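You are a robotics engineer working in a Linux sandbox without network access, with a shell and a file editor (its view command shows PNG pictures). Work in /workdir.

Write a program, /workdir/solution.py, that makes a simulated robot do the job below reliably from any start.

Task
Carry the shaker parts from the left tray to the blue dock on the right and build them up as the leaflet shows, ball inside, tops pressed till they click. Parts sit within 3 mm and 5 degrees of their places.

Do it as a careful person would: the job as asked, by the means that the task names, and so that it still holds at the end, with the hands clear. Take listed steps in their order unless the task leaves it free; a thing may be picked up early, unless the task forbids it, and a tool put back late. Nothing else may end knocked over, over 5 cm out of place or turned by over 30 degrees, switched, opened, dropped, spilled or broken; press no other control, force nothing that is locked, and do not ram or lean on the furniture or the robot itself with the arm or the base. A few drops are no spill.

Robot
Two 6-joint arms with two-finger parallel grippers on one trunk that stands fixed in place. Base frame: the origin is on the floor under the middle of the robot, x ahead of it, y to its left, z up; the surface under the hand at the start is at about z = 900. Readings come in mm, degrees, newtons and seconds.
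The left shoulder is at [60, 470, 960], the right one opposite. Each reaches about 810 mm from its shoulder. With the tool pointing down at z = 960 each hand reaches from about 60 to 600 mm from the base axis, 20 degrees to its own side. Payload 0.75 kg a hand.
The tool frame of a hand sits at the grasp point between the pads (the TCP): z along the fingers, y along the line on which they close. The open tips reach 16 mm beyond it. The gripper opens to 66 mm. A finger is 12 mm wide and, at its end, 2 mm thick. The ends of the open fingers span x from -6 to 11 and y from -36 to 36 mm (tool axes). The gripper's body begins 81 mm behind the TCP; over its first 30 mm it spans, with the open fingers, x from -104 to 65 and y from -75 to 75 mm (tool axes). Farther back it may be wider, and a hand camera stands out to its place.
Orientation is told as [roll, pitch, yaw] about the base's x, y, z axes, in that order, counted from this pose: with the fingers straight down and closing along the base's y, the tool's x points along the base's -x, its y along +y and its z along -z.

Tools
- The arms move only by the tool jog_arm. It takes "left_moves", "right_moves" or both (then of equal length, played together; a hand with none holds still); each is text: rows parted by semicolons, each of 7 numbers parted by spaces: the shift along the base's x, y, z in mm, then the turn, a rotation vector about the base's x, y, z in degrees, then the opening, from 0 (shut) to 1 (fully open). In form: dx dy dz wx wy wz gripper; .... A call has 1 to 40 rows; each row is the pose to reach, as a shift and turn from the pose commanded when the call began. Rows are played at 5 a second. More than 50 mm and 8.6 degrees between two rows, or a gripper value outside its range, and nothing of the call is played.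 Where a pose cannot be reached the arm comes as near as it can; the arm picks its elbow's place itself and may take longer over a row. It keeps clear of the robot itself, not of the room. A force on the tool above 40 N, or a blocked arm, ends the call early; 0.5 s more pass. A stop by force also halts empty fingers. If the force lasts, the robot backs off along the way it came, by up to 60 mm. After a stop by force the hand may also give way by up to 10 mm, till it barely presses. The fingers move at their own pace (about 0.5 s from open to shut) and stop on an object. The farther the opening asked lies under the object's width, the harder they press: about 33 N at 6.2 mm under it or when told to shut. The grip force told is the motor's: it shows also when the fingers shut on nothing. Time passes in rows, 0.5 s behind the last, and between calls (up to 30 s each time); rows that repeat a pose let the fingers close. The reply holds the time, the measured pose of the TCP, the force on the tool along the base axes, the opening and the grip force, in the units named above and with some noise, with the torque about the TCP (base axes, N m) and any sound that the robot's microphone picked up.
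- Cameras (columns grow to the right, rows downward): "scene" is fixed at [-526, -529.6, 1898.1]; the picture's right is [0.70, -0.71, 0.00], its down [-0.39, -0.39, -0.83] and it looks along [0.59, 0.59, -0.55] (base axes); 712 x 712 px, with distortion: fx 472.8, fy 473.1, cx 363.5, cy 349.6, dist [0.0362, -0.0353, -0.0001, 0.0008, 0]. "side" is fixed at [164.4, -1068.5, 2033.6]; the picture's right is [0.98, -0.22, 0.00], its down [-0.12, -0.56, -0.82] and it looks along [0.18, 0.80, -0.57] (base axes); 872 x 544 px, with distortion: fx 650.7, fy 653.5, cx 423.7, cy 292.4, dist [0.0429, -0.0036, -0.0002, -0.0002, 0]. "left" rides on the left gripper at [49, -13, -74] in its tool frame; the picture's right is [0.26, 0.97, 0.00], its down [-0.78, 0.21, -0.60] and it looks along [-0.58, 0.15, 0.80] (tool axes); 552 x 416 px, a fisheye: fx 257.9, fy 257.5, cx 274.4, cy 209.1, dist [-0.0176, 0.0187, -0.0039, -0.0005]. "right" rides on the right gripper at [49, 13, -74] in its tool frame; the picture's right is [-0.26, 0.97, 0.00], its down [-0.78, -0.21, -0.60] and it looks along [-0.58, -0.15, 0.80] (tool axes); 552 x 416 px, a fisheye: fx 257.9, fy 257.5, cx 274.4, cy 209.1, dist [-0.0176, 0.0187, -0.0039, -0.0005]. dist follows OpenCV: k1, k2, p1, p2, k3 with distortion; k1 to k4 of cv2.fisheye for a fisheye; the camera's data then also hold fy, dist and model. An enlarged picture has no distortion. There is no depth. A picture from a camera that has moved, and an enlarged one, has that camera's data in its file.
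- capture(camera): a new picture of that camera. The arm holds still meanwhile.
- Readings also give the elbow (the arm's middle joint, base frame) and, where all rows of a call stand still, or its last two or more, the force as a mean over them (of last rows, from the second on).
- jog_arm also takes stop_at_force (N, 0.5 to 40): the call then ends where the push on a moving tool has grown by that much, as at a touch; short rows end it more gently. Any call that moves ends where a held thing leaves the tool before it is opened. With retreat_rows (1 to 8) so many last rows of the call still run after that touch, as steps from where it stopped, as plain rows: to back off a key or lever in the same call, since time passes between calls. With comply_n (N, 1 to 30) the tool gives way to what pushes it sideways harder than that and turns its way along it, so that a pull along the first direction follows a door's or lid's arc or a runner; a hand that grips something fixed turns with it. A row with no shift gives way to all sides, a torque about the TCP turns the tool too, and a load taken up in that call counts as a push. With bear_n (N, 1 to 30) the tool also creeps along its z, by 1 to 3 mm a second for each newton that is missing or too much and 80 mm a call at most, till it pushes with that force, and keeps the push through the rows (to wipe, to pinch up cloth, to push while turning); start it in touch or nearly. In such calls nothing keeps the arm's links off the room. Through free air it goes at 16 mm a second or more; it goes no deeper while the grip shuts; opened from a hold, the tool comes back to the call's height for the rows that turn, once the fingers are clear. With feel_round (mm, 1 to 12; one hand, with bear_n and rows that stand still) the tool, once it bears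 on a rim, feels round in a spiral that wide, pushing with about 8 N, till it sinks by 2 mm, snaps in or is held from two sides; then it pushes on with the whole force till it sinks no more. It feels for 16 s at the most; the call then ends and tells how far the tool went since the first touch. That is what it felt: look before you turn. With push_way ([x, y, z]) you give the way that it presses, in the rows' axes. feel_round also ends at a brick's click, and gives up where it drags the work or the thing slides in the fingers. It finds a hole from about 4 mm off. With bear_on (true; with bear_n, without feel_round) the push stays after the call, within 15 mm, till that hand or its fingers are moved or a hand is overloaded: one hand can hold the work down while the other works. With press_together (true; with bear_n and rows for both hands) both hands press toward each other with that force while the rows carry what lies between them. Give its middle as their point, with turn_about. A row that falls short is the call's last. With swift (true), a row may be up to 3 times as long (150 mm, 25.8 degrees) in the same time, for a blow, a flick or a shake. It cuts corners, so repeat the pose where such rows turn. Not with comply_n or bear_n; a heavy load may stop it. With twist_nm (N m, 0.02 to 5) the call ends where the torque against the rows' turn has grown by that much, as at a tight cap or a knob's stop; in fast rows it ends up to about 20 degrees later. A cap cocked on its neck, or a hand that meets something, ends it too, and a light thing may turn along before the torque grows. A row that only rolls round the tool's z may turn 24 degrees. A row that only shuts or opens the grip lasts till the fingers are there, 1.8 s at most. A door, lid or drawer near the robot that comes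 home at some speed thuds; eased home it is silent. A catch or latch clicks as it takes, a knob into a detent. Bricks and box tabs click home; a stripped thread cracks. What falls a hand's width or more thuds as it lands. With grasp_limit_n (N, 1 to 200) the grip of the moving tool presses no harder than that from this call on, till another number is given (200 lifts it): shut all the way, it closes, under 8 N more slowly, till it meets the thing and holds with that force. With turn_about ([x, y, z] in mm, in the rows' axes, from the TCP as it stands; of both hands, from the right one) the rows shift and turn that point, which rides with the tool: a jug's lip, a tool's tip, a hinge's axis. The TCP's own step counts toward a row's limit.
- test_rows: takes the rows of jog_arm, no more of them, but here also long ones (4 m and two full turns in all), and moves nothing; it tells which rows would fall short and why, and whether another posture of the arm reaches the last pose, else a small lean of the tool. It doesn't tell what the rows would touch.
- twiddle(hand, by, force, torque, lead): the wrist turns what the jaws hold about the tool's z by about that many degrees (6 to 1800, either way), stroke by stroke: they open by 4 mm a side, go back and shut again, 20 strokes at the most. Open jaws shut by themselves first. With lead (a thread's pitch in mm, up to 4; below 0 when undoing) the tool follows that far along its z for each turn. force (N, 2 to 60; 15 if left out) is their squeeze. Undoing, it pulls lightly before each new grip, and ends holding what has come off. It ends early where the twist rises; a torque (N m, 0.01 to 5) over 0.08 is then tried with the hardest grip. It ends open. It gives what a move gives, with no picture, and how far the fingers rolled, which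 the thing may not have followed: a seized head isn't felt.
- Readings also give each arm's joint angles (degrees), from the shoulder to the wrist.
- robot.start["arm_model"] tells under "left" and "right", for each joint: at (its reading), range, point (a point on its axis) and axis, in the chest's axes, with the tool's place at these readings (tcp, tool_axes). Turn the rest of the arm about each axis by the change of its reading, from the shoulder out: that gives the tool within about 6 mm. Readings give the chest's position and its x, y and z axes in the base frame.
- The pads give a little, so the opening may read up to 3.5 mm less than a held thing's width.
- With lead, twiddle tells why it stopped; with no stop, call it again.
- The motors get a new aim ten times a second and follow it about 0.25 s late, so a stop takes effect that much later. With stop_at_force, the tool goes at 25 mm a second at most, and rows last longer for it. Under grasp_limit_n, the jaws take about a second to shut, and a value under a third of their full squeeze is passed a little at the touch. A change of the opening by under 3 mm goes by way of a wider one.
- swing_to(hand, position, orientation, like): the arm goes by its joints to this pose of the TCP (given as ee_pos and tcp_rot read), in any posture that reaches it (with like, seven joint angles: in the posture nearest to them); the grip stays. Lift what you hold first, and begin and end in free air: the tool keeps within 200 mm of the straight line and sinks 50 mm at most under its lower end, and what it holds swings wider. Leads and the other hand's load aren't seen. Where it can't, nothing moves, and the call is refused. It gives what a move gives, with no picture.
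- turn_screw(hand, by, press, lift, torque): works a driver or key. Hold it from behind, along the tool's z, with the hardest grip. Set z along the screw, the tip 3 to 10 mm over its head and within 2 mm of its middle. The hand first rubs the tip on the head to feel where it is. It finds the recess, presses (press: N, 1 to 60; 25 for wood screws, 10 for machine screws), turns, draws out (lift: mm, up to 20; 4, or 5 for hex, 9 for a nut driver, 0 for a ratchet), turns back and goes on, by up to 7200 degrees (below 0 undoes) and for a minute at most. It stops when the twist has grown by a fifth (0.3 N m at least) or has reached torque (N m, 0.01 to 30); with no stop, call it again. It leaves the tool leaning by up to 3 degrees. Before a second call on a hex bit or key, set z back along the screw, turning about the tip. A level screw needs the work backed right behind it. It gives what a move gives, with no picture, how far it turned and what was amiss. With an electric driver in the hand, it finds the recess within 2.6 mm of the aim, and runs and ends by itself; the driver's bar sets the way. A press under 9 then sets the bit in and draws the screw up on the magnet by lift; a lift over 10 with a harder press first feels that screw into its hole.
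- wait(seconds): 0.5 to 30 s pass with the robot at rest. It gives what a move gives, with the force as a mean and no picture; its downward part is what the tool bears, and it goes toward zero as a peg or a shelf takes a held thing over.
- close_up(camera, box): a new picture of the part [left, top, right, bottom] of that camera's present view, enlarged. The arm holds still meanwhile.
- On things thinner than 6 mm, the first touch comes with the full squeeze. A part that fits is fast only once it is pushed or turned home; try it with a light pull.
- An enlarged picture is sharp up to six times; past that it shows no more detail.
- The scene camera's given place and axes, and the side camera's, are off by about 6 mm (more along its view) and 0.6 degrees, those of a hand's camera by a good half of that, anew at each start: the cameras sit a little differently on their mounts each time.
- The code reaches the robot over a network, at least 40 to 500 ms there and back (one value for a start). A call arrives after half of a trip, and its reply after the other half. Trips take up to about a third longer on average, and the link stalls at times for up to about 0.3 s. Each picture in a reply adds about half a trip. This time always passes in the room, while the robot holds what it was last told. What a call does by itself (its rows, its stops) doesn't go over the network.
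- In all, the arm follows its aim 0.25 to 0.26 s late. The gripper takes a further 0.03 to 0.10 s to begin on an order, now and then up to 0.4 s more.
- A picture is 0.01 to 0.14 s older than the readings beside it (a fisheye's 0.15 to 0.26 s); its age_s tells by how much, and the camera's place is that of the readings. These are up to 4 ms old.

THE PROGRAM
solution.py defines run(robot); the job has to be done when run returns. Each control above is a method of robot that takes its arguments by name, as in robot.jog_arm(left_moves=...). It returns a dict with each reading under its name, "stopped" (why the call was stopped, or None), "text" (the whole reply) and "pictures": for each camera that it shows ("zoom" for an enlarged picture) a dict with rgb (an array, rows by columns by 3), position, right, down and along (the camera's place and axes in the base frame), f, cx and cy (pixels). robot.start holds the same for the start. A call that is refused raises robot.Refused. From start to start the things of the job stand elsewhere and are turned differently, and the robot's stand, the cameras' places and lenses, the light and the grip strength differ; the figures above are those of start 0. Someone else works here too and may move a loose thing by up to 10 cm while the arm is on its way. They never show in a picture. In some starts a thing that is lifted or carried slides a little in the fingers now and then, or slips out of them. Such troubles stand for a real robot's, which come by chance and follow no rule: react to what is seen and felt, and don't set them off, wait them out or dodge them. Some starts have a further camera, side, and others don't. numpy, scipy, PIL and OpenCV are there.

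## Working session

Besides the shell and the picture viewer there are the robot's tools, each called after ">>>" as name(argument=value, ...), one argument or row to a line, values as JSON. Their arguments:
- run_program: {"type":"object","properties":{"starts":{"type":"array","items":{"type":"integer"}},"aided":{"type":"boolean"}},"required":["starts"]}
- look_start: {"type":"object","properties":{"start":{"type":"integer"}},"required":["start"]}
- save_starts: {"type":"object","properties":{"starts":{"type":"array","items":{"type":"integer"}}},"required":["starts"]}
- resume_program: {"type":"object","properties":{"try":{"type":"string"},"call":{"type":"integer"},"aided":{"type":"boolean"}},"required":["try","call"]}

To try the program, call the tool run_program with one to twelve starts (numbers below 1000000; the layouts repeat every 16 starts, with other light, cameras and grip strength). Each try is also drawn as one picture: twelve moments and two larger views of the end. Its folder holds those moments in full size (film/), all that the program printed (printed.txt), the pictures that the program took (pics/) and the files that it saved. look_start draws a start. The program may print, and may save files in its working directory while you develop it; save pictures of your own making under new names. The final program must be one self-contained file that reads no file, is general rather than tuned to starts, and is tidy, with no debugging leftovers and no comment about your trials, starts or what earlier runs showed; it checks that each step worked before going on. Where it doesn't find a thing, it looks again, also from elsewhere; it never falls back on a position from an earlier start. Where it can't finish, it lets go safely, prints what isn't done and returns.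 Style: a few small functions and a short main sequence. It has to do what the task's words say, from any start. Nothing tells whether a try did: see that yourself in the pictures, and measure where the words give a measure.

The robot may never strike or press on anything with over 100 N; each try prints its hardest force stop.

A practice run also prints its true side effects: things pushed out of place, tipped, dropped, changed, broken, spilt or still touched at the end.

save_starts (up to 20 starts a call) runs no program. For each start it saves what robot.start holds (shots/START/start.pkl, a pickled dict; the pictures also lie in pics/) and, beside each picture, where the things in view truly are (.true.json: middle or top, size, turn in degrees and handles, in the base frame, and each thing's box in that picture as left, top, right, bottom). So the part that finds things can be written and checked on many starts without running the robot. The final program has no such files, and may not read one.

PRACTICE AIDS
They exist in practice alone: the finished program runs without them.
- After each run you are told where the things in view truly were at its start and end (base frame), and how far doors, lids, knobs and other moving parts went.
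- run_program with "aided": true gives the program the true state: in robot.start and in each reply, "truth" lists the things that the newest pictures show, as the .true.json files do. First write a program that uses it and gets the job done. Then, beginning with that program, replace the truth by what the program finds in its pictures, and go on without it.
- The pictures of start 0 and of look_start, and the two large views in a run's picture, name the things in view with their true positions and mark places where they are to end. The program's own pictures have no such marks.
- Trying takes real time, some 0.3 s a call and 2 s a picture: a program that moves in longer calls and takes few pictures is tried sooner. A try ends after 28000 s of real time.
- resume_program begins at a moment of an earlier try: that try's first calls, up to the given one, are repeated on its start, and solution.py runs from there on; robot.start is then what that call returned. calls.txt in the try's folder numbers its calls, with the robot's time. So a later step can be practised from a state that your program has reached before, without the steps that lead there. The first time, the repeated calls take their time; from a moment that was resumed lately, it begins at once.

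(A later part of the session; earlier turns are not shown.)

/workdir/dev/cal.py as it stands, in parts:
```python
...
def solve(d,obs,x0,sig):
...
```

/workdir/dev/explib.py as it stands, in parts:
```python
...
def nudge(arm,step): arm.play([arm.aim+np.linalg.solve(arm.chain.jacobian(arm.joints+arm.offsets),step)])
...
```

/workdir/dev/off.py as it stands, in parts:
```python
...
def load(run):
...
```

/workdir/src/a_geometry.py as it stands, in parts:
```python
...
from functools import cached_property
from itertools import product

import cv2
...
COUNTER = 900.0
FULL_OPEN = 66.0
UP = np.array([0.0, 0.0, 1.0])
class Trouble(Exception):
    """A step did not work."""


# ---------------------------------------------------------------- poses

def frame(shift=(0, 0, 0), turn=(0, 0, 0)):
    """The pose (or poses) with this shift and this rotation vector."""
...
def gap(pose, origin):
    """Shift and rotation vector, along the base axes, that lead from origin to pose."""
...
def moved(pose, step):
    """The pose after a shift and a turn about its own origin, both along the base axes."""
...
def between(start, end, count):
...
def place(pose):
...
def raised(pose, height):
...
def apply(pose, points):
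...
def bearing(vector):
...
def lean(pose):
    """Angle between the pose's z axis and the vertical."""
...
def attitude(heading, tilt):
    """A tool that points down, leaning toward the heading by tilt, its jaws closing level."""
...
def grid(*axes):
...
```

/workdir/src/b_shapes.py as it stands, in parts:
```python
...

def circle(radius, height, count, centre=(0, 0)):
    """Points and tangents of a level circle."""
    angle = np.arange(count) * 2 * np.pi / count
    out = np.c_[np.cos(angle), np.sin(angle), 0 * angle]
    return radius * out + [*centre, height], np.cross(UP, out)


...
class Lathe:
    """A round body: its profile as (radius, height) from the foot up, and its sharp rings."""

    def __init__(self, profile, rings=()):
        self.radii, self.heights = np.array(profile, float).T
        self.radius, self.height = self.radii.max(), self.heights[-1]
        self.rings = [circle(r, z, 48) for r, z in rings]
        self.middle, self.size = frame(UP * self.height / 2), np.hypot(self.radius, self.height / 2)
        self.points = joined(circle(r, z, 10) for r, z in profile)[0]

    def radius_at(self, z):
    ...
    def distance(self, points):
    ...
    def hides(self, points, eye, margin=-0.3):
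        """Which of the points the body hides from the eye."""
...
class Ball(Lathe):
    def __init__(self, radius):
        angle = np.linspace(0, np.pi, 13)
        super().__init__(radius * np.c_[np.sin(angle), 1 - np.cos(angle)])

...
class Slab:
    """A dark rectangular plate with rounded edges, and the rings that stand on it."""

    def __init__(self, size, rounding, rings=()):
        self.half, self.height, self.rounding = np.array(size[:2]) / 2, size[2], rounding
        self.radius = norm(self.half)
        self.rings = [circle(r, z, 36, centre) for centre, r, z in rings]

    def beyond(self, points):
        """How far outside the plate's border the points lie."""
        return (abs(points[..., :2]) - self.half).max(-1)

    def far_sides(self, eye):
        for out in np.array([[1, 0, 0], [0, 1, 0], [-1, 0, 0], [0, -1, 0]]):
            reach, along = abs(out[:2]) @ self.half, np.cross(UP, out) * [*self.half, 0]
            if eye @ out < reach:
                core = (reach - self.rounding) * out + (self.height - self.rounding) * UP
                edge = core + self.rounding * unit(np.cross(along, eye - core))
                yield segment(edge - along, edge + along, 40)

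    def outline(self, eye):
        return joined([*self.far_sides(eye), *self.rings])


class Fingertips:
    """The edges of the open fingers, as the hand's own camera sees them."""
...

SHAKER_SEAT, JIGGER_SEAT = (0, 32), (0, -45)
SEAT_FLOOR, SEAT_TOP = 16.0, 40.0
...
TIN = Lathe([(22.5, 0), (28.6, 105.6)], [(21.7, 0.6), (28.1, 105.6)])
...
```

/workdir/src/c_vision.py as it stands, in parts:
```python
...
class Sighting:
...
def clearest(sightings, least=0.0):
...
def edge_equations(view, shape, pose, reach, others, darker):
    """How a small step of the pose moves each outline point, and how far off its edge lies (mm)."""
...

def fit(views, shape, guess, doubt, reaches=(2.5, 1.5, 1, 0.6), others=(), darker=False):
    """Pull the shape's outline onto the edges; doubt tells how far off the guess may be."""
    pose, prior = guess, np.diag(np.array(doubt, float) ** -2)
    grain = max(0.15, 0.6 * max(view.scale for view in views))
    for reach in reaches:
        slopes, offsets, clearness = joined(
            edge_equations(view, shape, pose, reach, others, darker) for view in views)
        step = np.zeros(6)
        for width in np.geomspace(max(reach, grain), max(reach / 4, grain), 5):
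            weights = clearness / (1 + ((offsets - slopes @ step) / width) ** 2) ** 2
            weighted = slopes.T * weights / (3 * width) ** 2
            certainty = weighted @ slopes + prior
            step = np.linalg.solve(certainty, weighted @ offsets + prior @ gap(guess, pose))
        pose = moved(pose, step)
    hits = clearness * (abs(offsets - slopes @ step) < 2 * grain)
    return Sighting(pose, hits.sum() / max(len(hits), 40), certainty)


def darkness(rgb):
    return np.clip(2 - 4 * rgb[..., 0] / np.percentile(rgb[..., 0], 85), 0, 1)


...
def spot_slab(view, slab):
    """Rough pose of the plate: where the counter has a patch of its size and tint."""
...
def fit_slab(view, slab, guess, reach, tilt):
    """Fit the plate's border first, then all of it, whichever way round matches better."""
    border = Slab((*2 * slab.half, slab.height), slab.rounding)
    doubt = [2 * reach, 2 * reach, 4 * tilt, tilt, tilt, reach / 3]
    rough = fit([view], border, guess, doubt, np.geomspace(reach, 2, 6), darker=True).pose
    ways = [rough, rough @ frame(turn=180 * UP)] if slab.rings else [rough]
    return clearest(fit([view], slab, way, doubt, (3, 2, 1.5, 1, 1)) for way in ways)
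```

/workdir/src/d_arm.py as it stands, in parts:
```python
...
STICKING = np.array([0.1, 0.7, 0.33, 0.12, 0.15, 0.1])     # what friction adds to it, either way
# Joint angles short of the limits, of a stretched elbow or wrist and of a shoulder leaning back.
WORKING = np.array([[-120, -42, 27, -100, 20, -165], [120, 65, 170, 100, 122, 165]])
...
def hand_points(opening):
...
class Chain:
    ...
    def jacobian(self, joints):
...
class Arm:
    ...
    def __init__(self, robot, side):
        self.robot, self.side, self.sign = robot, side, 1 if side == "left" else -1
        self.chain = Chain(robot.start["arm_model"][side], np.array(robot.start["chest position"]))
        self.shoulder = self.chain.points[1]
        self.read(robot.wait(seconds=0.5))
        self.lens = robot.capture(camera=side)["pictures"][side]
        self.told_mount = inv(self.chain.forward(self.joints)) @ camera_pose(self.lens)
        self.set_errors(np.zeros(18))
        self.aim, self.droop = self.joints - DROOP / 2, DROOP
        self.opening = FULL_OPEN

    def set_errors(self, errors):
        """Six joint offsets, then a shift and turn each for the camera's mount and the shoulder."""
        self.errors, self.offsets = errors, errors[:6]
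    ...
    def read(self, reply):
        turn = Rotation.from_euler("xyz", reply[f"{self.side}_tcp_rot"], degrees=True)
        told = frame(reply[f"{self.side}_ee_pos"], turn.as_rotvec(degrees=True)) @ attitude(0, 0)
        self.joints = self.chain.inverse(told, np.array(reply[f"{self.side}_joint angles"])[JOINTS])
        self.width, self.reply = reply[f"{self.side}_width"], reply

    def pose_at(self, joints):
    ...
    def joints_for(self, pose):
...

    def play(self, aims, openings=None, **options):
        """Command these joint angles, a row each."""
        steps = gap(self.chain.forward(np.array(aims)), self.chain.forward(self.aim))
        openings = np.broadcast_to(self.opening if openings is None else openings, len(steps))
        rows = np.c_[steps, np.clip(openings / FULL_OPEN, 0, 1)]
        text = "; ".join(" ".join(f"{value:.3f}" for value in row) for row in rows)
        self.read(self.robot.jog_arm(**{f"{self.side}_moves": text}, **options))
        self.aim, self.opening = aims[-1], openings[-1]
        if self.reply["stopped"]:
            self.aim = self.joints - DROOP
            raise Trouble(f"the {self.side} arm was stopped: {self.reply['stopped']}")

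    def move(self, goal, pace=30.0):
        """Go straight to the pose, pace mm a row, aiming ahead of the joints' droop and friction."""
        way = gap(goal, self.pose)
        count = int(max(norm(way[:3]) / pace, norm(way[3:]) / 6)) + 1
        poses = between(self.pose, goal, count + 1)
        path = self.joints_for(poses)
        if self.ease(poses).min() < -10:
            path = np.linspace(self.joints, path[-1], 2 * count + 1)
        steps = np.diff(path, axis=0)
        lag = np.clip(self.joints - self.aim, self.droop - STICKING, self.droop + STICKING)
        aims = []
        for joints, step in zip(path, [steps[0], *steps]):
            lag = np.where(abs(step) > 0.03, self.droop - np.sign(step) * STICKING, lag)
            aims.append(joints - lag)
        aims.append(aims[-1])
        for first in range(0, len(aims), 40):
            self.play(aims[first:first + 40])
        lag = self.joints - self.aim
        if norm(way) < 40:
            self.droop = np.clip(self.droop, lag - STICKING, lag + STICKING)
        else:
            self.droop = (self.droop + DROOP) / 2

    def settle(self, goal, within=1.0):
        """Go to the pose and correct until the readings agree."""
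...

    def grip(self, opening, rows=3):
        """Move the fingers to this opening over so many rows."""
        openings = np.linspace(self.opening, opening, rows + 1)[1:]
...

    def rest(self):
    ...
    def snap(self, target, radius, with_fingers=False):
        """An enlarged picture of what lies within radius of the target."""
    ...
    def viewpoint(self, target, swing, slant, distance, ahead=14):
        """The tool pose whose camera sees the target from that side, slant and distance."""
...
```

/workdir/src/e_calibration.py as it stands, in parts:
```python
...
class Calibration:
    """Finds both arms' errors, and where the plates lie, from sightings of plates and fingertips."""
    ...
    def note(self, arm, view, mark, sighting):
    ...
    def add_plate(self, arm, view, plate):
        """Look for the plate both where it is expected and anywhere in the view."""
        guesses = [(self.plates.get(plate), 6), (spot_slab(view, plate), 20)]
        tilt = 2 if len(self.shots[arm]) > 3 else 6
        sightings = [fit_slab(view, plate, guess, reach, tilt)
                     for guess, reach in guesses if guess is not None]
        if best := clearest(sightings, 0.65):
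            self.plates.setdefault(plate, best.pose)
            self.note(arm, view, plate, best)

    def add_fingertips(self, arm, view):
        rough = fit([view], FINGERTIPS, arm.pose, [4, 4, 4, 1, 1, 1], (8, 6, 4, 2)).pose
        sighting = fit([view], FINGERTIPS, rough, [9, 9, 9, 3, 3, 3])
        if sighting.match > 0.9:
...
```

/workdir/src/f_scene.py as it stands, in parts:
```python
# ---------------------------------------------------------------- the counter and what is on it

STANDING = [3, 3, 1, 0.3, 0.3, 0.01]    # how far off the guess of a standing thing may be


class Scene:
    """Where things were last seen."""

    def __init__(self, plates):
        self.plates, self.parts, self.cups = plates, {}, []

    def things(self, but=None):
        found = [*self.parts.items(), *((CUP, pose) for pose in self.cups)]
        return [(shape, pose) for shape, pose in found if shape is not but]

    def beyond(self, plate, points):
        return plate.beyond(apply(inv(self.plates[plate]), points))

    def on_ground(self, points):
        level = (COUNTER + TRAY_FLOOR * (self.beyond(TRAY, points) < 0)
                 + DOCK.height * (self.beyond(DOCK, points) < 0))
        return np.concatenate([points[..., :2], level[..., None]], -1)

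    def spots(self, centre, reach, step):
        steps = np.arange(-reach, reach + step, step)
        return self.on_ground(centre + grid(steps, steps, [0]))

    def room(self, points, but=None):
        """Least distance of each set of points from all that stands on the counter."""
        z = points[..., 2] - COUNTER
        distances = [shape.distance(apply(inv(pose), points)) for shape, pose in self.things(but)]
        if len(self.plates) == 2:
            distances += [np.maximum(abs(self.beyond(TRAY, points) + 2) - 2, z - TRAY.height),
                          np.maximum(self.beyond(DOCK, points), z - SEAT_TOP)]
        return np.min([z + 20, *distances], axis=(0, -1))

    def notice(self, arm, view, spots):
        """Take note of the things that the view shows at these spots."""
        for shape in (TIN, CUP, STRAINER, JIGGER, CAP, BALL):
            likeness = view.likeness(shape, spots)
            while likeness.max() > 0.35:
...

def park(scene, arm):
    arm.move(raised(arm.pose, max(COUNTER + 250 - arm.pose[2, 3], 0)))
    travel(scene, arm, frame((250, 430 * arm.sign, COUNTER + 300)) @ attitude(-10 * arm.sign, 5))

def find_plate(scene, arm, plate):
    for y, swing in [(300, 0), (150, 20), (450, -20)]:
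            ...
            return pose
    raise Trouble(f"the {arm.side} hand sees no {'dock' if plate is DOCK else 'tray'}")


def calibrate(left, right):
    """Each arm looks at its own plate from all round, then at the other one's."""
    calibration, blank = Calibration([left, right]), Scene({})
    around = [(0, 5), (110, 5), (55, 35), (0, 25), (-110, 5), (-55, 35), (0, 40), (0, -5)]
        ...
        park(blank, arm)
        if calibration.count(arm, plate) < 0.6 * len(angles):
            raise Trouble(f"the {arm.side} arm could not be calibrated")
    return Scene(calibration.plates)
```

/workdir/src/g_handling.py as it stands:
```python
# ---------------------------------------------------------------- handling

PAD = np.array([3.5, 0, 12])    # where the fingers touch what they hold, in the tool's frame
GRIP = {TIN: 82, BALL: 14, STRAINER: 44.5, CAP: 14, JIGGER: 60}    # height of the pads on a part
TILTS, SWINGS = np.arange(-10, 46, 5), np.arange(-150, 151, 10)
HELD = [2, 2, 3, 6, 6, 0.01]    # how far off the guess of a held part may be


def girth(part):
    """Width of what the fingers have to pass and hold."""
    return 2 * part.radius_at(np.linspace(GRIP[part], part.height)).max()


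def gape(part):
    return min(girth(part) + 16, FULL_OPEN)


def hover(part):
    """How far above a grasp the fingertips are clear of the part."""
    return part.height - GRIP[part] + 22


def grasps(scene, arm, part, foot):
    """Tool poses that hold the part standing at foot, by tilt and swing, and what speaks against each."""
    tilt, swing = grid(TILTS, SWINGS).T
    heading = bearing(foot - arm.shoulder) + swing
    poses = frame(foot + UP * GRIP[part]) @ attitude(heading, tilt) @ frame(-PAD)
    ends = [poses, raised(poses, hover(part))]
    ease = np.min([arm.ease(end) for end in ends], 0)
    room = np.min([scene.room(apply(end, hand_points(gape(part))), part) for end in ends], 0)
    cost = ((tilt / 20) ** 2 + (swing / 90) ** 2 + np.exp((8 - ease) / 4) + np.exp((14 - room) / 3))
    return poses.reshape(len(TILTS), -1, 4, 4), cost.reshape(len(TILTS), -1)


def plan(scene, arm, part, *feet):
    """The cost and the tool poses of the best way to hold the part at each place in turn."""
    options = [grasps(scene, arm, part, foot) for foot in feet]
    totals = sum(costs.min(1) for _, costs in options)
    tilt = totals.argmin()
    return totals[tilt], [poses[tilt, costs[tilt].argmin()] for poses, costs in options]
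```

View /workdir/v/a.png

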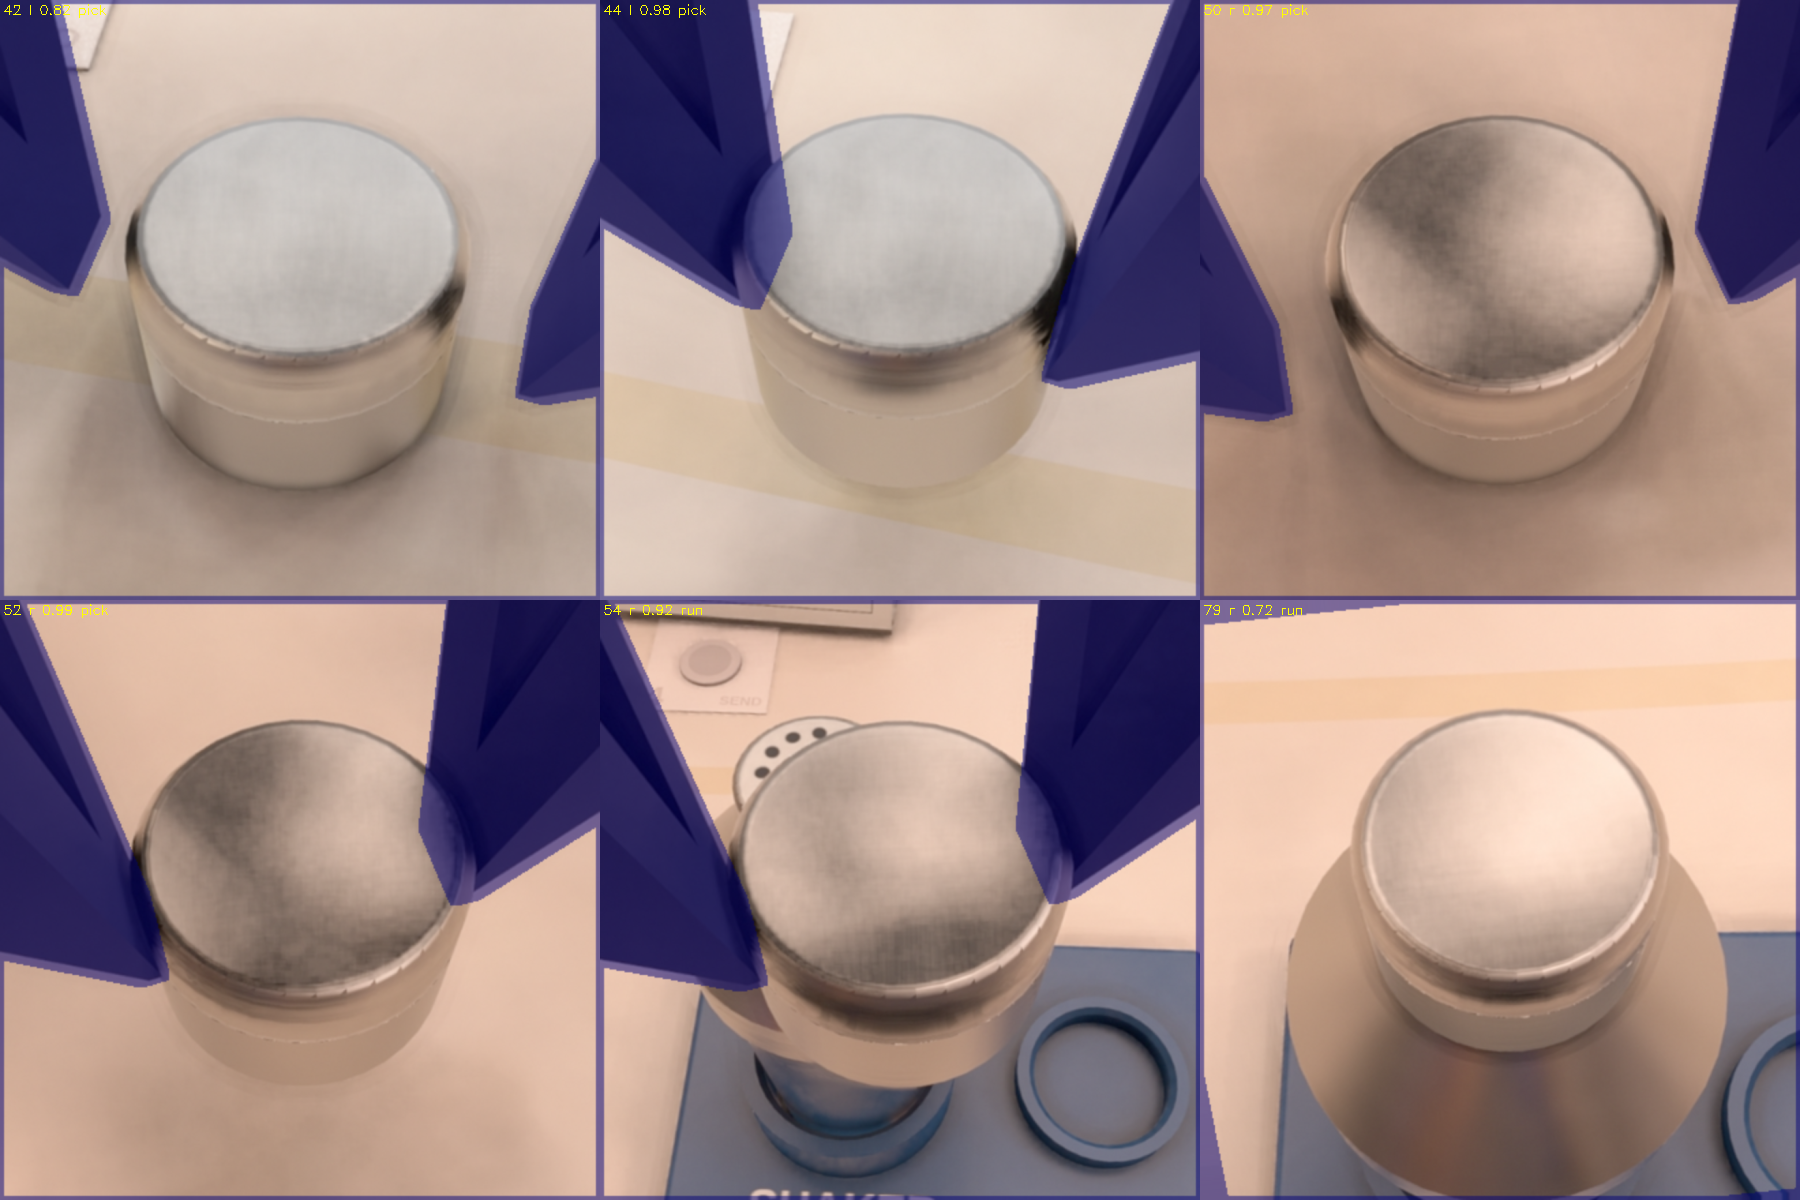

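```bash
cd /workdir && cp -r src src_old && python - <<'E'
def sub(p,*pairs):
    s=open(p).read()
    for a,b in zip(pairs[::2],pairs[1::2]):
        assert a in s,(p,a); s=s.replace(a,b)
    open(p,'w').write(s)
open('dev/sub.py','w').write('''def sub(p,*pairs):
    s=open(p).read()
    for a,b in zip(pairs[::2],pairs[1::2]):
        assert a in s,(p,a); s=s.replace(a,b)
    open(p,'w').write(s)
''')
sub('src/a_geometry.py','from itertools import product\n','')
sub('src/b_shapes.py',
'''    def __init__(self, profile, rings=()):
        self.radii,''','''    def __init__(self, name, profile, rings=()):
        self.name = name
        self.radii,''',
'super().__init__(radius *','super().__init__("ball", radius *',
'''    def __init__(self, size, rounding, rings=()):
        self.half, self.height, self.rounding = np.array(size[:2]) / 2, size[2], rounding
        self.radius = norm(self.half)
        self.rings = [circle(r, z, 36, centre) for centre, r, z in rings]
''','''    def __init__(self, name, size, rounding, seats=()):
        self.name, self.rounding = name, rounding
        self.half, self.height = np.array(size[:2]) / 2, size[2]
        self.radius = norm(self.half)
        self.seats = {seat: frame((0, y, self.height)) for seat, y in seats}
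        self.rings = [(apply(pose, points), tangents)
                      for seat, pose in self.seats.items() for points, tangents in seat.rings]
''','and the rings that stand on it','and the seats that stand on it',
'def circle(radius, height, count, centre=(0, 0)):','def circle(radius, height, count):','radius * out + [*centre, height]','radius * out + height * UP')
s=open('src/b_shapes.py').read()
s=s[:s.index('SHAKER_SEAT, JIGGER_SEAT')]+'''TIN = Lathe("tin", [(22.5, 0), (28.6, 105.6)], [(21.7, 0.6), (28.1, 105.6)])
BALL = Ball(16)
STRAINER = Lathe("strainer", [(31.5, 0), (31.5, 14), (14.3, 37.3), (14, 49.5), (13.2, 51.5)],
                 [(31.5, 0), (31.5, 14), (14.4, 37.3), (13.2, 51.5)])
CAP = Lathe("cap", [(17, 0), (17, 20.7), (15.4, 23.1)], [(16.9, 0), (15.4, 23.1)])
JIGGER = Lathe("jigger", [(20, 0), (20, 4), (9.5, 38), (9.5, 42.5), (16, 62.7), (16, 71.3)],
               [(19.9, 0), (16, 71.3), (13.5, 71.3)])
CUP = Lathe("cup", [(24, 0), (33, 88)], [(24, 0), (33, 88)])
SHAKER_SEAT = Lathe("shaker seat", [(32, 0), (32, 24)], [(27, 24), (32, 24)])
JIGGER_SEAT = Lathe("jigger seat", [(26, 0), (26, 9)], [(22.25, 9), (26, 9)])
DOCK = Slab("dock", (100, 170, 16), 2.0, [(SHAKER_SEAT, 32), (JIGGER_SEAT, -45)])
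TRAY = Slab("tray", (190, 270, 12), 1.0)
TRAY_FLOOR = 4.0
FINGERTIPS = Fingertips()
# The leaflet's steps: each part, what it goes onto, and how far above the foot of that.
STEPS = {TIN: (SHAKER_SEAT, 0), BALL: (TIN, 4), STRAINER: (TIN, 97.5), CAP: (STRAINER, 37.5),
         JIGGER: (JIGGER_SEAT, 0)}


'''
open('src/b_shapes.py','w').write(s)

s=open('src/c_vision.py').read()
a=s.index('def fit(views'); b=s.index('def darkness')
s=s[:a]+'''def fit(view, shape, guess, doubt, reaches, others=(), darker=False, start=np.zeros(6)):
    """Pull the shape's outline onto the edges; doubt tells how far off the guess may be."""
    pose, prior = moved(guess, start), np.diag(np.array(doubt, float) ** -2)
    grain = max(0.15, 0.6 * view.scale)
    for reach in reaches:
        slopes, offsets, clearness = edge_equations(view, shape, pose, reach, others, darker)
        step, pull = np.zeros(6), prior @ gap(guess, pose)
        for width in np.geomspace(max(reach, grain), max(reach / 4, grain), 5):
            weights = clearness / (1 + ((offsets - slopes @ step) / width) ** 2) ** 2
            weighted = slopes.T * weights / (3 * width) ** 2
            certainty = weighted @ slopes + prior
            step = np.linalg.solve(certainty, weighted @ offsets + pull)
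        pose = moved(pose, step)
    hits = clearness * (abs(offsets - slopes @ step) < 2 * grain)
    return Sighting(pose, hits.sum() / max(len(hits), 40), certainty)


def best_fit(view, shape, guess, doubt, others):
    """Fit from many starts, since shiny things show false edges beside the true ones."""
    starts = np.random.default_rng(0).uniform(-1, 1, (20, 6)) * np.linspace(0, 2, 20)[:, None] ** 0.5
    return clearest(fit(view, shape, guess, doubt, (doubt[0] + 1, 2.5, 1.5, 1, 0.6), others, start=start)
                    for start in starts * doubt)


'''+s[b:]
s=s.replace('fit([view],','fit(view,').replace('Slab((*2 *','Slab(slab.name, (*2 *')
s+='''def sight_slab(view, slab, expected, tilt):
    """Look for the plate both where it is expected and anywhere in the view."""
    guesses = [(expected, 6), (spot_slab(view, slab), 20)]
    return clearest((fit_slab(view, slab, guess, reach, tilt)
                     for guess, reach in guesses if guess is not None), 0.65)


'''
open('src/c_vision.py','w').write(s)

sub('src/e_calibration.py','''        """Look for the plate both where it is expected and anywhere in the view."""
        guesses = [(self.plates.get(plate), 6), (spot_slab(view, plate), 20)]
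        tilt = 2 if len(self.shots[arm]) > 3 else 6
        sightings = [fit_slab(view, plate, guess, reach, tilt)
                     for guess, reach in guesses if guess is not None]
        if best := clearest(sightings, 0.65):
            self.plates.setdefault(plate, best.pose)
            self.note(arm, view, plate, best)
''','''        tilt = 2 if len(self.shots[arm]) > 3 else 6
        if sighting := sight_slab(view, plate, self.plates.get(plate), tilt):
            self.plates.setdefault(plate, sighting.pose)
            self.note(arm, view, plate, sighting)
''','fit([view],','fit(view,','[9, 9, 9, 3, 3, 3])','[9, 9, 9, 3, 3, 3], (2.5, 1.5, 1, 0.6))')

sub('src/d_arm.py',
'''        self.shoulder = self.chain.points[1]
''','''        self.shoulder, self.sounds = self.chain.points[1], ""
''',
'''        self.opening = FULL_OPEN

''','''        self.opening = FULL_OPEN
        self.load = self.hold = None    # the part in the hand, and its pose in the tool's frame

''',
'''        self.width, self.reply = reply[f"{self.side}_width"], reply
''','''        self.width, self.push = reply[f"{self.side}_width"], reply[f"{self.side}_ft_force"][2]
        self.sounds += str(reply.get("heard") or "")
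        return reply
''',
'    def play(self, aims, openings=None, **options):','    def play(self, aims, openings=None):',
'''        self.read(self.robot.jog_arm(**{f"{self.side}_moves": text}, **options))
''','''        stopped = self.read(self.robot.jog_arm(**{f"{self.side}_moves": text}))["stopped"]
''','if self.reply["stopped"]:','if stopped:',"{self.reply['stopped']}","{stopped}",
'''    def grip(self, opening, rows=3):''','''    def nudge(self, goal, down):
        """A small step down or up, steered back over the goal by the joints that stick least."""
        slopes, steering = self.chain.jacobian(self.joints + self.offsets), [0, 4]
        step = np.linalg.solve(slopes, [0, 0, -down, 0, 0, 0])
        aside = np.clip(gap(goal, self.pose)[:2], -2, 2)
        step[steering] += np.linalg.solve(slopes[:2, steering], aside / 2)
        self.play([self.aim + step])

    def land(self, goal):
        """Sink toward the goal until the load rests on something."""
        heights = [gap(self.pose, goal)[2]]
        while heights[-1] > -6:
            self.nudge(goal, 1.5)
            heights.append(gap(self.pose, goal)[2])
            stalled = sum(height < heights[-1] + 1.2 for height in heights[:-1])
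            if stalled >= (3 if heights[-1] < 3 or self.push > 9 else 10) or self.push > FIRM:
                return

    def press(self, goal):
        """Press ever harder until something snaps in; tells whether it did."""
        for _ in range(30):
            if "snap" in self.sounds or "click" in self.sounds:
                return True
            if self.push > FIRM:
                break
            self.nudge(goal, 2)
        return False

    def relax(self, goal):
        """Take the push off without lifting."""
        level = self.pose[2, 3]
        for _ in range(30):
            if self.push < 4.5 or self.pose[2, 3] > level + 1.5:
                return
            self.nudge(goal, -1.5)

    def grip(self, opening, rows=1):''',
'# Joint angles short of','FIRM = 28.0    # the hardest push, in newtons\n# Joint angles short of')

s=open('src/f_scene.py').read()
a=s.index('def find_plate')
s='''# ---------------------------------------------------------------- the counter and what is on it

# How far off a guessed pose may be.
STANDING = [4, 4, 1, 0.3, 0.3, 0.01]
SEATED = [2, 2, 1, 1, 1, 0.01]
HELD = [4, 4, 5, 5, 5, 0.01]
# How well an outline has to match. Things that can look like a piece of another come last.
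LEAST_MATCH = {SHAKER_SEAT: 0.4, JIGGER_SEAT: 0.4, TIN: 0.58, CUP: 0.42, STRAINER: 0.48, JIGGER: 0.55,
               CAP: 0.65, BALL: 0.65}


class Scene:
    """Where things were last seen."""

    def __init__(self, left, right):
        self.left, self.right = left, right
        self.plates, self.poses, self.cups, self.built = {}, {}, [], []

    def put_plate(self, plate, pose):
        if plate is DOCK:
            for part in self.built:
                self.poses[part] = pose @ inv(self.plates[DOCK]) @ self.poses[part]
        self.poses.update({seat: pose @ spot for seat, spot in plate.seats.items()})
        self.plates[plate] = pose

    def put(self, shape, pose):
        """Enter a thing in place of whatever was taken to stand there."""
        def apart(where):
            return norm(place(where) - place(pose)) > shape.radius

        self.cups = list(filter(apart, self.cups))
        self.poses = {other: where for other, where in self.poses.items()
                      if apart(where) or other not in self.loose()}
        if shape is CUP:
            self.cups.append(pose)
        else:
            self.poses[shape] = pose

    def loose(self):
        return [shape for shape in LEAST_MATCH if shape not in [*DOCK.seats, *self.built]]

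    def things(self):
        return [*self.poses.items(), *((CUP, pose) for pose in self.cups)]

    def goal(self, part):
        base, height = STEPS[part]
        return self.poses[base] @ frame(UP * height)

    def lane(self, ahead, y):
        """A point on the counter, so far ahead of the line through tray and dock."""
        dock, tray = place(self.plates[DOCK]), place(self.plates[TRAY])
        return np.array([np.interp(y, (dock[1], tray[1]), (dock[0], tray[0])) + ahead, y, COUNTER])

    def beyond(self, plate, points):
        return plate.beyond(apply(inv(self.plates[plate]), points))

    def on_ground(self, points):
        level = (COUNTER + TRAY_FLOOR * (self.beyond(TRAY, points) < 0)
                 + DOCK.height * (self.beyond(DOCK, points) < 0))
        return np.concatenate([points[..., :2], level[..., None]], -1)

    def room(self, points, but_at=None):
        """Least distance of each set of points from all that stands on the counter."""
        z = points[..., 2] - COUNTER
        distances = [shape.distance(apply(inv(pose), points)) for shape, pose in self.things()
                     if but_at is None or norm(pose[:2, 3] - but_at[:2]) > 10]
        if self.plates:
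            distances += [np.maximum(abs(self.beyond(TRAY, points) + 2) - 2, z - TRAY.height),
                          np.maximum(self.beyond(DOCK, points), z - DOCK.height)]
        return np.min([z + 10, *distances], axis=(0, -1))

    def explains(self, shape, spot, eye):
        """Whether a known thing accounts for what looks like this shape at the spot."""
        order = list(LEAST_MATCH)
        middle = spot[None] + place(shape.middle)
        return any(norm(place(pose) - spot) < 8 if other is shape
                   else other.hides(apply(inv(pose), middle), place(inv(pose) @ frame(eye)))[0]
                   for other, pose in self.things() if order.index(other) <= order.index(shape))


def travel(scene, arm, goal):
    """Go to the pose, over whatever is in the way."""
    points = hand_points(arm.width)
    if arm.load:
        points = np.concatenate([points, apply(arm.hold, arm.load.points)])
    route = [arm.pose, goal]
    for level in np.arange(min(arm.pose[2, 3], goal[2, 3]), COUNTER + 300, 10):
        route = [raised(pose, max(level - pose[2, 3], 0)) for pose in route]
        if scene.room(apply(arm.pose_at(arm.path(*route, 15)), points)).min() > 30:
            break
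    for pose in (*route, goal):
        if norm(gap(pose, arm.pose)) > 10:
            arm.move(pose)


def park(scene, arm):
    home = frame((250, 430 * arm.sign, COUNTER + 300)) @ attitude(-10 * arm.sign, 5)
    if norm(gap(home, arm.pose)) > 40:
        arm.move(raised(arm.pose, max(COUNTER + 250 - arm.pose[2, 3], 0)))
        travel(scene, arm, home)


def make_way(scene, arm):
    park(scene, scene.left if arm is scene.right else scene.right)


def look(scene, arm, target, radius, swing=0, slant=30, distance=360):
    """Go to where the camera sees the target about so, and take an enlarged picture."""
    changes = grid([0, -15, 15, -30, 30], range(-20, 41, 5), range(-80, 201, 40))
    poses = arm.viewpoint(target, *(changes + [swing, slant, distance]).T)
    cost = (norm(changes / [20, 10, 60], axis=1) + 10 * np.maximum(-arm.ease(poses), 0)
            + 100 * np.maximum(COUNTER + 170 - poses[:, 2, 3], 0)
            + 100 * np.maximum(35 - scene.room(apply(poses, hand_points(arm.width))), 0))
    make_way(scene, arm)
    travel(scene, arm, poses[cost.argmin()])
    arm.rest()
    return arm.snap(target, radius)


def sight(scene, arm, shape, guess, doubt):
    """Fit the shape in an enlarged picture of where it should be."""
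    view = arm.snap(place(guess @ shape.middle), shape.size + 12)
    others = [(other, pose) for other, pose in scene.things() if other is not shape
              and (other not in scene.loose() or norm(place(pose) - place(guess)) > shape.radius)]
    if arm.load not in (None, shape):
        others.append((arm.load, arm.pose @ arm.hold))
    return best_fit(view, shape, guess, doubt, others)


def measure(scene, arm, shape, guess, doubt):
    """The pose of a thing that has to be near the guess."""
    arm.rest()
    sighting = sight(scene, arm, shape, guess, doubt)
    if sighting.match < 0.8 * LEAST_MATCH[shape]:
        raise Trouble(f"the {shape.name} does not show where it was expected")
    return sighting.pose


def scan(scene, target, swing=0, slant=30):
    """Look at the counter round the target and take note of what stands there."""
    arm = scene.left if target[1] > 0 else scene.right
    view = look(scene, arm, target + 20 * UP, 170, swing, slant)
    steps = np.arange(-170, 171, 2.5)
    spots = scene.on_ground(target + grid(steps, steps, [0]))
    for shape in scene.loose():
        likeness = view.likeness(shape, spots)
        while likeness.max() > 0.35:
            spot = spots[likeness.argmax()]
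            likeness[norm(spots - spot, axis=1) < 1.5 * shape.radius] = 0
            if not scene.explains(shape, spot, view.eye):
                sighting = sight(scene, arm, shape, frame(spot), STANDING)
                if sighting.match > LEAST_MATCH[shape]:
                    scene.put(shape, sighting.pose)
            if shape in scene.poses and norm(place(scene.poses[shape]) - spot) < 8:
                break


def find(scene, part):
    """Look for the part where it was last seen, then all over the counter, from several sides."""
    tray, dock = place(scene.plates[TRAY]), place(scene.plates[DOCK])
    last = scene.poses.pop(part, None)
    centre = tray if last is None else place(last)
    tiles = sorted((scene.lane(ahead, y) for ahead in (-50, 110)
                    for y in np.arange(tray[1] + 240, dock[1] - 200, -160)),
                   key=lambda tile: norm(tile - centre))
    sides = [(0, 30), (45, 25), (-45, 35)]
    looks = [] if last is None else [(centre, *side) for side in sides]
    for target, swing, slant in looks + [(tile, *side) for side in sides for tile in tiles]:
        scan(scene, target, swing, slant)
        if part in scene.poses:
            if norm(place(scene.poses[part]) - target) > 40:
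                scan(scene, place(scene.poses[part]))
            return
    raise Lost(f"the {part.name} is nowhere to be seen")


'''+s[a:]
s=s.replace('''{'dock' if plate is DOCK else 'tray'}''','{plate.name}').replace('def calibrate(left, right):','def calibrate(scene):').replace('calibration, blank = Calibration([left, right]), Scene({})','left, right = scene.left, scene.right\n    calibration = Calibration([left, right])').replace('(blank,','(scene,').replace('        park(scene, arm)\n        if calibration.count','        if calibration.count').replace('    return Scene(calibration.plates)\n','    for plate, pose in calibration.plates.items():\n        scene.put_plate(plate, pose)\n')
open('src/f_scene.py','w').write(s)
sub('src/a_geometry.py','''    """A step did not work."""
''','''    """A step did not work."""


class Lost(Trouble):
    """Trying again would not help."""
''')
sub('src/d_arm.py','''    def move(self, goal, pace=30.0):
        """Go straight to the pose, pace mm a row, aiming ahead of the joints' droop and friction."""
        way = gap(goal, self.pose)
        count = int(max(norm(way[:3]) / pace, norm(way[3:]) / 6)) + 1
        poses = between(self.pose, goal, count + 1)
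        path = self.joints_for(poses)
        if self.ease(poses).min() < -10:
            path = np.linspace(self.joints, path[-1], 2 * count + 1)
        steps''','''    def path(self, start, goal, pace):
        """Joint angles along the straight way, pace mm apart, or by the joints where that fails."""
        way = gap(goal, start)
        count = int(max(norm(way[:3]) / pace, norm(way[3:]) / 6)) + 1
        poses = between(start, goal, count + 1)
        path = self.joints_for(poses)
        if self.ease(poses).min() < -10 or abs(np.diff(path, axis=0)).max() > 40:
            return np.linspace(path[0], path[-1], int(abs(path[-1] - path[0]).sum() / 6) + count + 1)
        return path

    def move(self, goal, pace=30.0):
        """Go to the pose, pace mm a row, aiming ahead of the joints' droop and friction."""
        way, path = gap(goal, self.pose), self.path(self.pose, goal, pace)
        steps''')

open('src/g_handling.py','w').write('''# ---------------------------------------------------------------- handling

PAD = np.array([3.5, 0, 12])    # where the fingers touch what they hold, in the tool's frame
GRIP = {TIN: 82, BALL: 14, STRAINER: 44.5, CAP: 14, JIGGER: 60}    # height of the pads on a part
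BALL_FALL = 81.0    # the fingers cannot take the ball nearer to the tin's bottom
TILTS, SWINGS = np.arange(-10, 46, 5), np.arange(-150, 151, 10)


def girth(part):
    """Width of what the fingers have to pass and hold."""
    return 2 * part.radius_at(np.linspace(GRIP[part], part.height)).max()


def gape(part):
    return min(girth(part) + 14, FULL_OPEN)


def hover(part):
    """How far above a grasp the fingertips are clear of the part."""
    return part.height - GRIP[part] + 22


def awkwardness(scene, arm, part, foot, tools):
    """What speaks against each of these tool poses for holding the part that stands at foot."""
    ends = [tools, raised(tools, hover(part))]
    ease = np.min([arm.ease(end) for end in ends], 0)
    room = np.min([scene.room(apply(end, hand_points(gape(part))), foot) for end in ends], 0)
    swing = (bearing(tools[:, :3, 1]) - bearing(foot - arm.shoulder) + 90) % 360 - 180
    return (((180 - lean(tools)) / 20) ** 2 + (swing / 90) ** 2
            + np.exp((8 - ease) / 4) + np.exp((14 - room) / 3))


def plan(scene, arm, part, *feet):
    """The least awkwardness of taking the part to each foot in turn, and the grasp for it."""
    tilt, swing = grid(TILTS, SWINGS).T
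    tools = [frame(foot + UP * GRIP[part]) @ attitude(bearing(foot - arm.shoulder) + swing, tilt)
             @ frame(-PAD) for foot in feet]
    first, *later = (awkwardness(scene, arm, part, *each).reshape(len(TILTS), -1)
                     for each in zip(feet, tools))
    costs = first + sum(cost.min(1, keepdims=True) for cost in later)
    return costs.min(), tools[0][costs.argmin()]


def placing(scene, arm, foot):
    """The handiest tool pose that has the load upright on foot."""
    tools = frame(foot, np.outer(range(0, 360, 5), UP)) @ inv(arm.hold)
    return tools[awkwardness(scene, arm, arm.load, foot, tools).argmin()]


def aligned(arm, foot):
    """The tool pose nearest to the present one that has the load upright on foot."""
    pose = arm.pose @ arm.hold
    return frame(foot, bearing(pose[:3, 0]) * UP) @ inv(arm.hold)


def holding(arm):
    return arm.load is not None and arm.width > arm.opening + 2


def check_hold(scene, arm):
    """See how the load sits in the fingers now."""
    if not holding(arm):
        raise Trouble(f"the {arm.load.name} is not in the {arm.side} hand")
    doubt = HELD[:3] + STANDING[3:] if arm.load is BALL else HELD
    pose = measure(scene, arm, arm.load, arm.pose @ arm.hold, doubt)
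    arm.hold = inv(arm.pose) @ pose


def pick(scene, arm, part, grasp):
    """Come down on the part, looking again on the way, then take and lift it."""
    from_foot = frame(-place(scene.poses[part])) @ grasp
    make_way(scene, arm)
    travel(scene, arm, raised(grasp, hover(part) + 20))
    for height, opening, within in [(hover(part), FULL_OPEN, 2), (0, gape(part), 1)]:
        scene.poses[part] = measure(scene, arm, part, scene.poses[part], STANDING)
        grasp = frame(place(scene.poses[part])) @ from_foot
        arm.grip(opening)
        arm.move(raised(grasp, height + 3), 8)
        arm.settle(raised(grasp, height), within)
    pose = measure(scene, arm, part, scene.poses[part], STANDING)
    if norm(place(arm.pose) - place(pose) - place(from_foot)) > 4:
        raise Trouble(f"the fingers did not get round the {part.name}")
    del scene.poses[part]
    arm.load, arm.hold = part, inv(arm.pose) @ pose
    arm.grip(girth(part) - 11, 5)
    arm.move(raised(arm.pose, 30), 10)
    check_hold(scene, arm)


def lower(scene, arm, foot, height):
    """Line the load up at that height over foot and let it down. Tells whether it got there."""
    arm.move(raised(aligned(arm, foot), height + 6), 15)
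    check_hold(scene, arm)
    goal = aligned(arm, foot)
    arm.settle(raised(goal, height), 1.5)
    arm.land(goal)
    check_hold(scene, arm)
    return (arm.pose @ arm.hold)[2, 3] - foot[2] < 5


def release(scene, arm, opening):
    part = arm.load
    arm.relax(arm.pose)
    scene.poses[part], arm.load = arm.pose @ arm.hold, None
    arm.grip(opening, 6)
    arm.move(raised(arm.pose, hover(part) + 10), 8)
    arm.grip(FULL_OPEN)


def set_down(scene, arm, foot):
    part = arm.load
    travel(scene, arm, raised(placing(scene, arm, foot), 35))
    if not lower(scene, arm, foot, 12):
        raise Trouble(f"the {part.name} did not come down on the counter")
    release(scene, arm, gape(part))
    scene.poses[part] = measure(scene, arm, part, frame(foot), STANDING)


def free_spot(scene, part, *trips):
    """The best place between the arms to stand the part on, for trips given as (arm, other end)."""
    spots = [scene.lane(ahead, y) for ahead, y in grid([-45, 0, 45], range(-130, 71, 40))]
    costs = [np.exp((40 - scene.room(spot + part.points + 35 * UP, None)) / 5)
             + sum(plan(scene, arm, part, spot, *ends)[0] for arm, *ends in trips) for spot in spots]
    return spots[np.argmin(costs)]


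''')
open('src/h_job.py','w').write('''# ---------------------------------------------------------------- the job

def drop_off(scene, part):
    """Where the part's foot is when the hand lets go of it in the dock."""
    base, height = STEPS[part]
    return place(scene.poses[base] @ frame(UP * (height + BALL_FALL * (part is BALL))))


def fetch(scene, part):
    """Get the part into the right hand, by way of the counter if only the left one reaches it."""
    left, right, target = scene.left, scene.right, drop_off(scene, part)
    find(scene, part)
    if plan(scene, right, part, place(scene.poses[part]), target)[0] > 6:
        middle = scene.lane(0, 10)
        for spot in np.linspace(middle, place(scene.poses[part]), 3)[:2]:
            scan(scene, spot)
        foot = place(scene.poses[part])
        spot = free_spot(scene, part, (left, foot), (right, target))
        pick(scene, left, part, plan(scene, left, part, foot, spot)[1])
        set_down(scene, left, spot)
    pick(scene, right, part, plan(scene, right, part, place(scene.poses[part]), target)[1])


def build_in(scene, part):
    """Put the part in the right hand onto its base, and press it home if it is a top."""
    arm, (base, height) = scene.right, STEPS[part]
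    clear = base.height - height - BALL_FALL * (part is BALL) + 12
    for _ in range(4):
        goal = placing(scene, arm, drop_off(scene, part))
        travel(scene, arm, raised(frame(35 * np.cross(goal[:3, 1], UP)) @ goal, clear + 12))
        check_hold(scene, arm)
        scene.poses[base] = measure(scene, arm, base, scene.poses[base], SEATED)
        foot, arm.sounds = drop_off(scene, part), ""
        if part is BALL:
            arm.settle(raised(aligned(arm, foot), clear), 1.5)
            arm.settle(aligned(arm, foot), 1.5)
            return release(scene, arm, girth(part) + 4)
        if lower(scene, arm, foot, clear):
            if part in (STRAINER, CAP) and not arm.press(aligned(arm, foot)):
                raise Trouble(f"the {part.name} did not click")
            arm.relax(aligned(arm, foot))
            return release(scene, arm, gape(part))
        arm.relax(arm.pose)
    raise Trouble(f"the {part.name} does not go onto the {base.name}")


def verify(scene, part):
    """See that the part sits in its place."""
    arm, goal = scene.right, scene.goal(part)
    if part is BALL:
        arm.settle(frame(place(goal - arm.pose @ arm.mount) * [1, 1, 0]) @ arm.pose, 3)
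    pose = scene.poses[part] = measure(scene, arm, part, goal, SEATED)
    if norm(place(pose - goal)) > (9 if part is BALL else 3) or lean(pose) > 5:
        raise Trouble(f"the {part.name} does not sit right")


def install(scene, part):
    fetch(scene, part)
    build_in(scene, part)
    verify(scene, part)
    scene.built.append(part)


''')
E
echo done
```

```text
done
```

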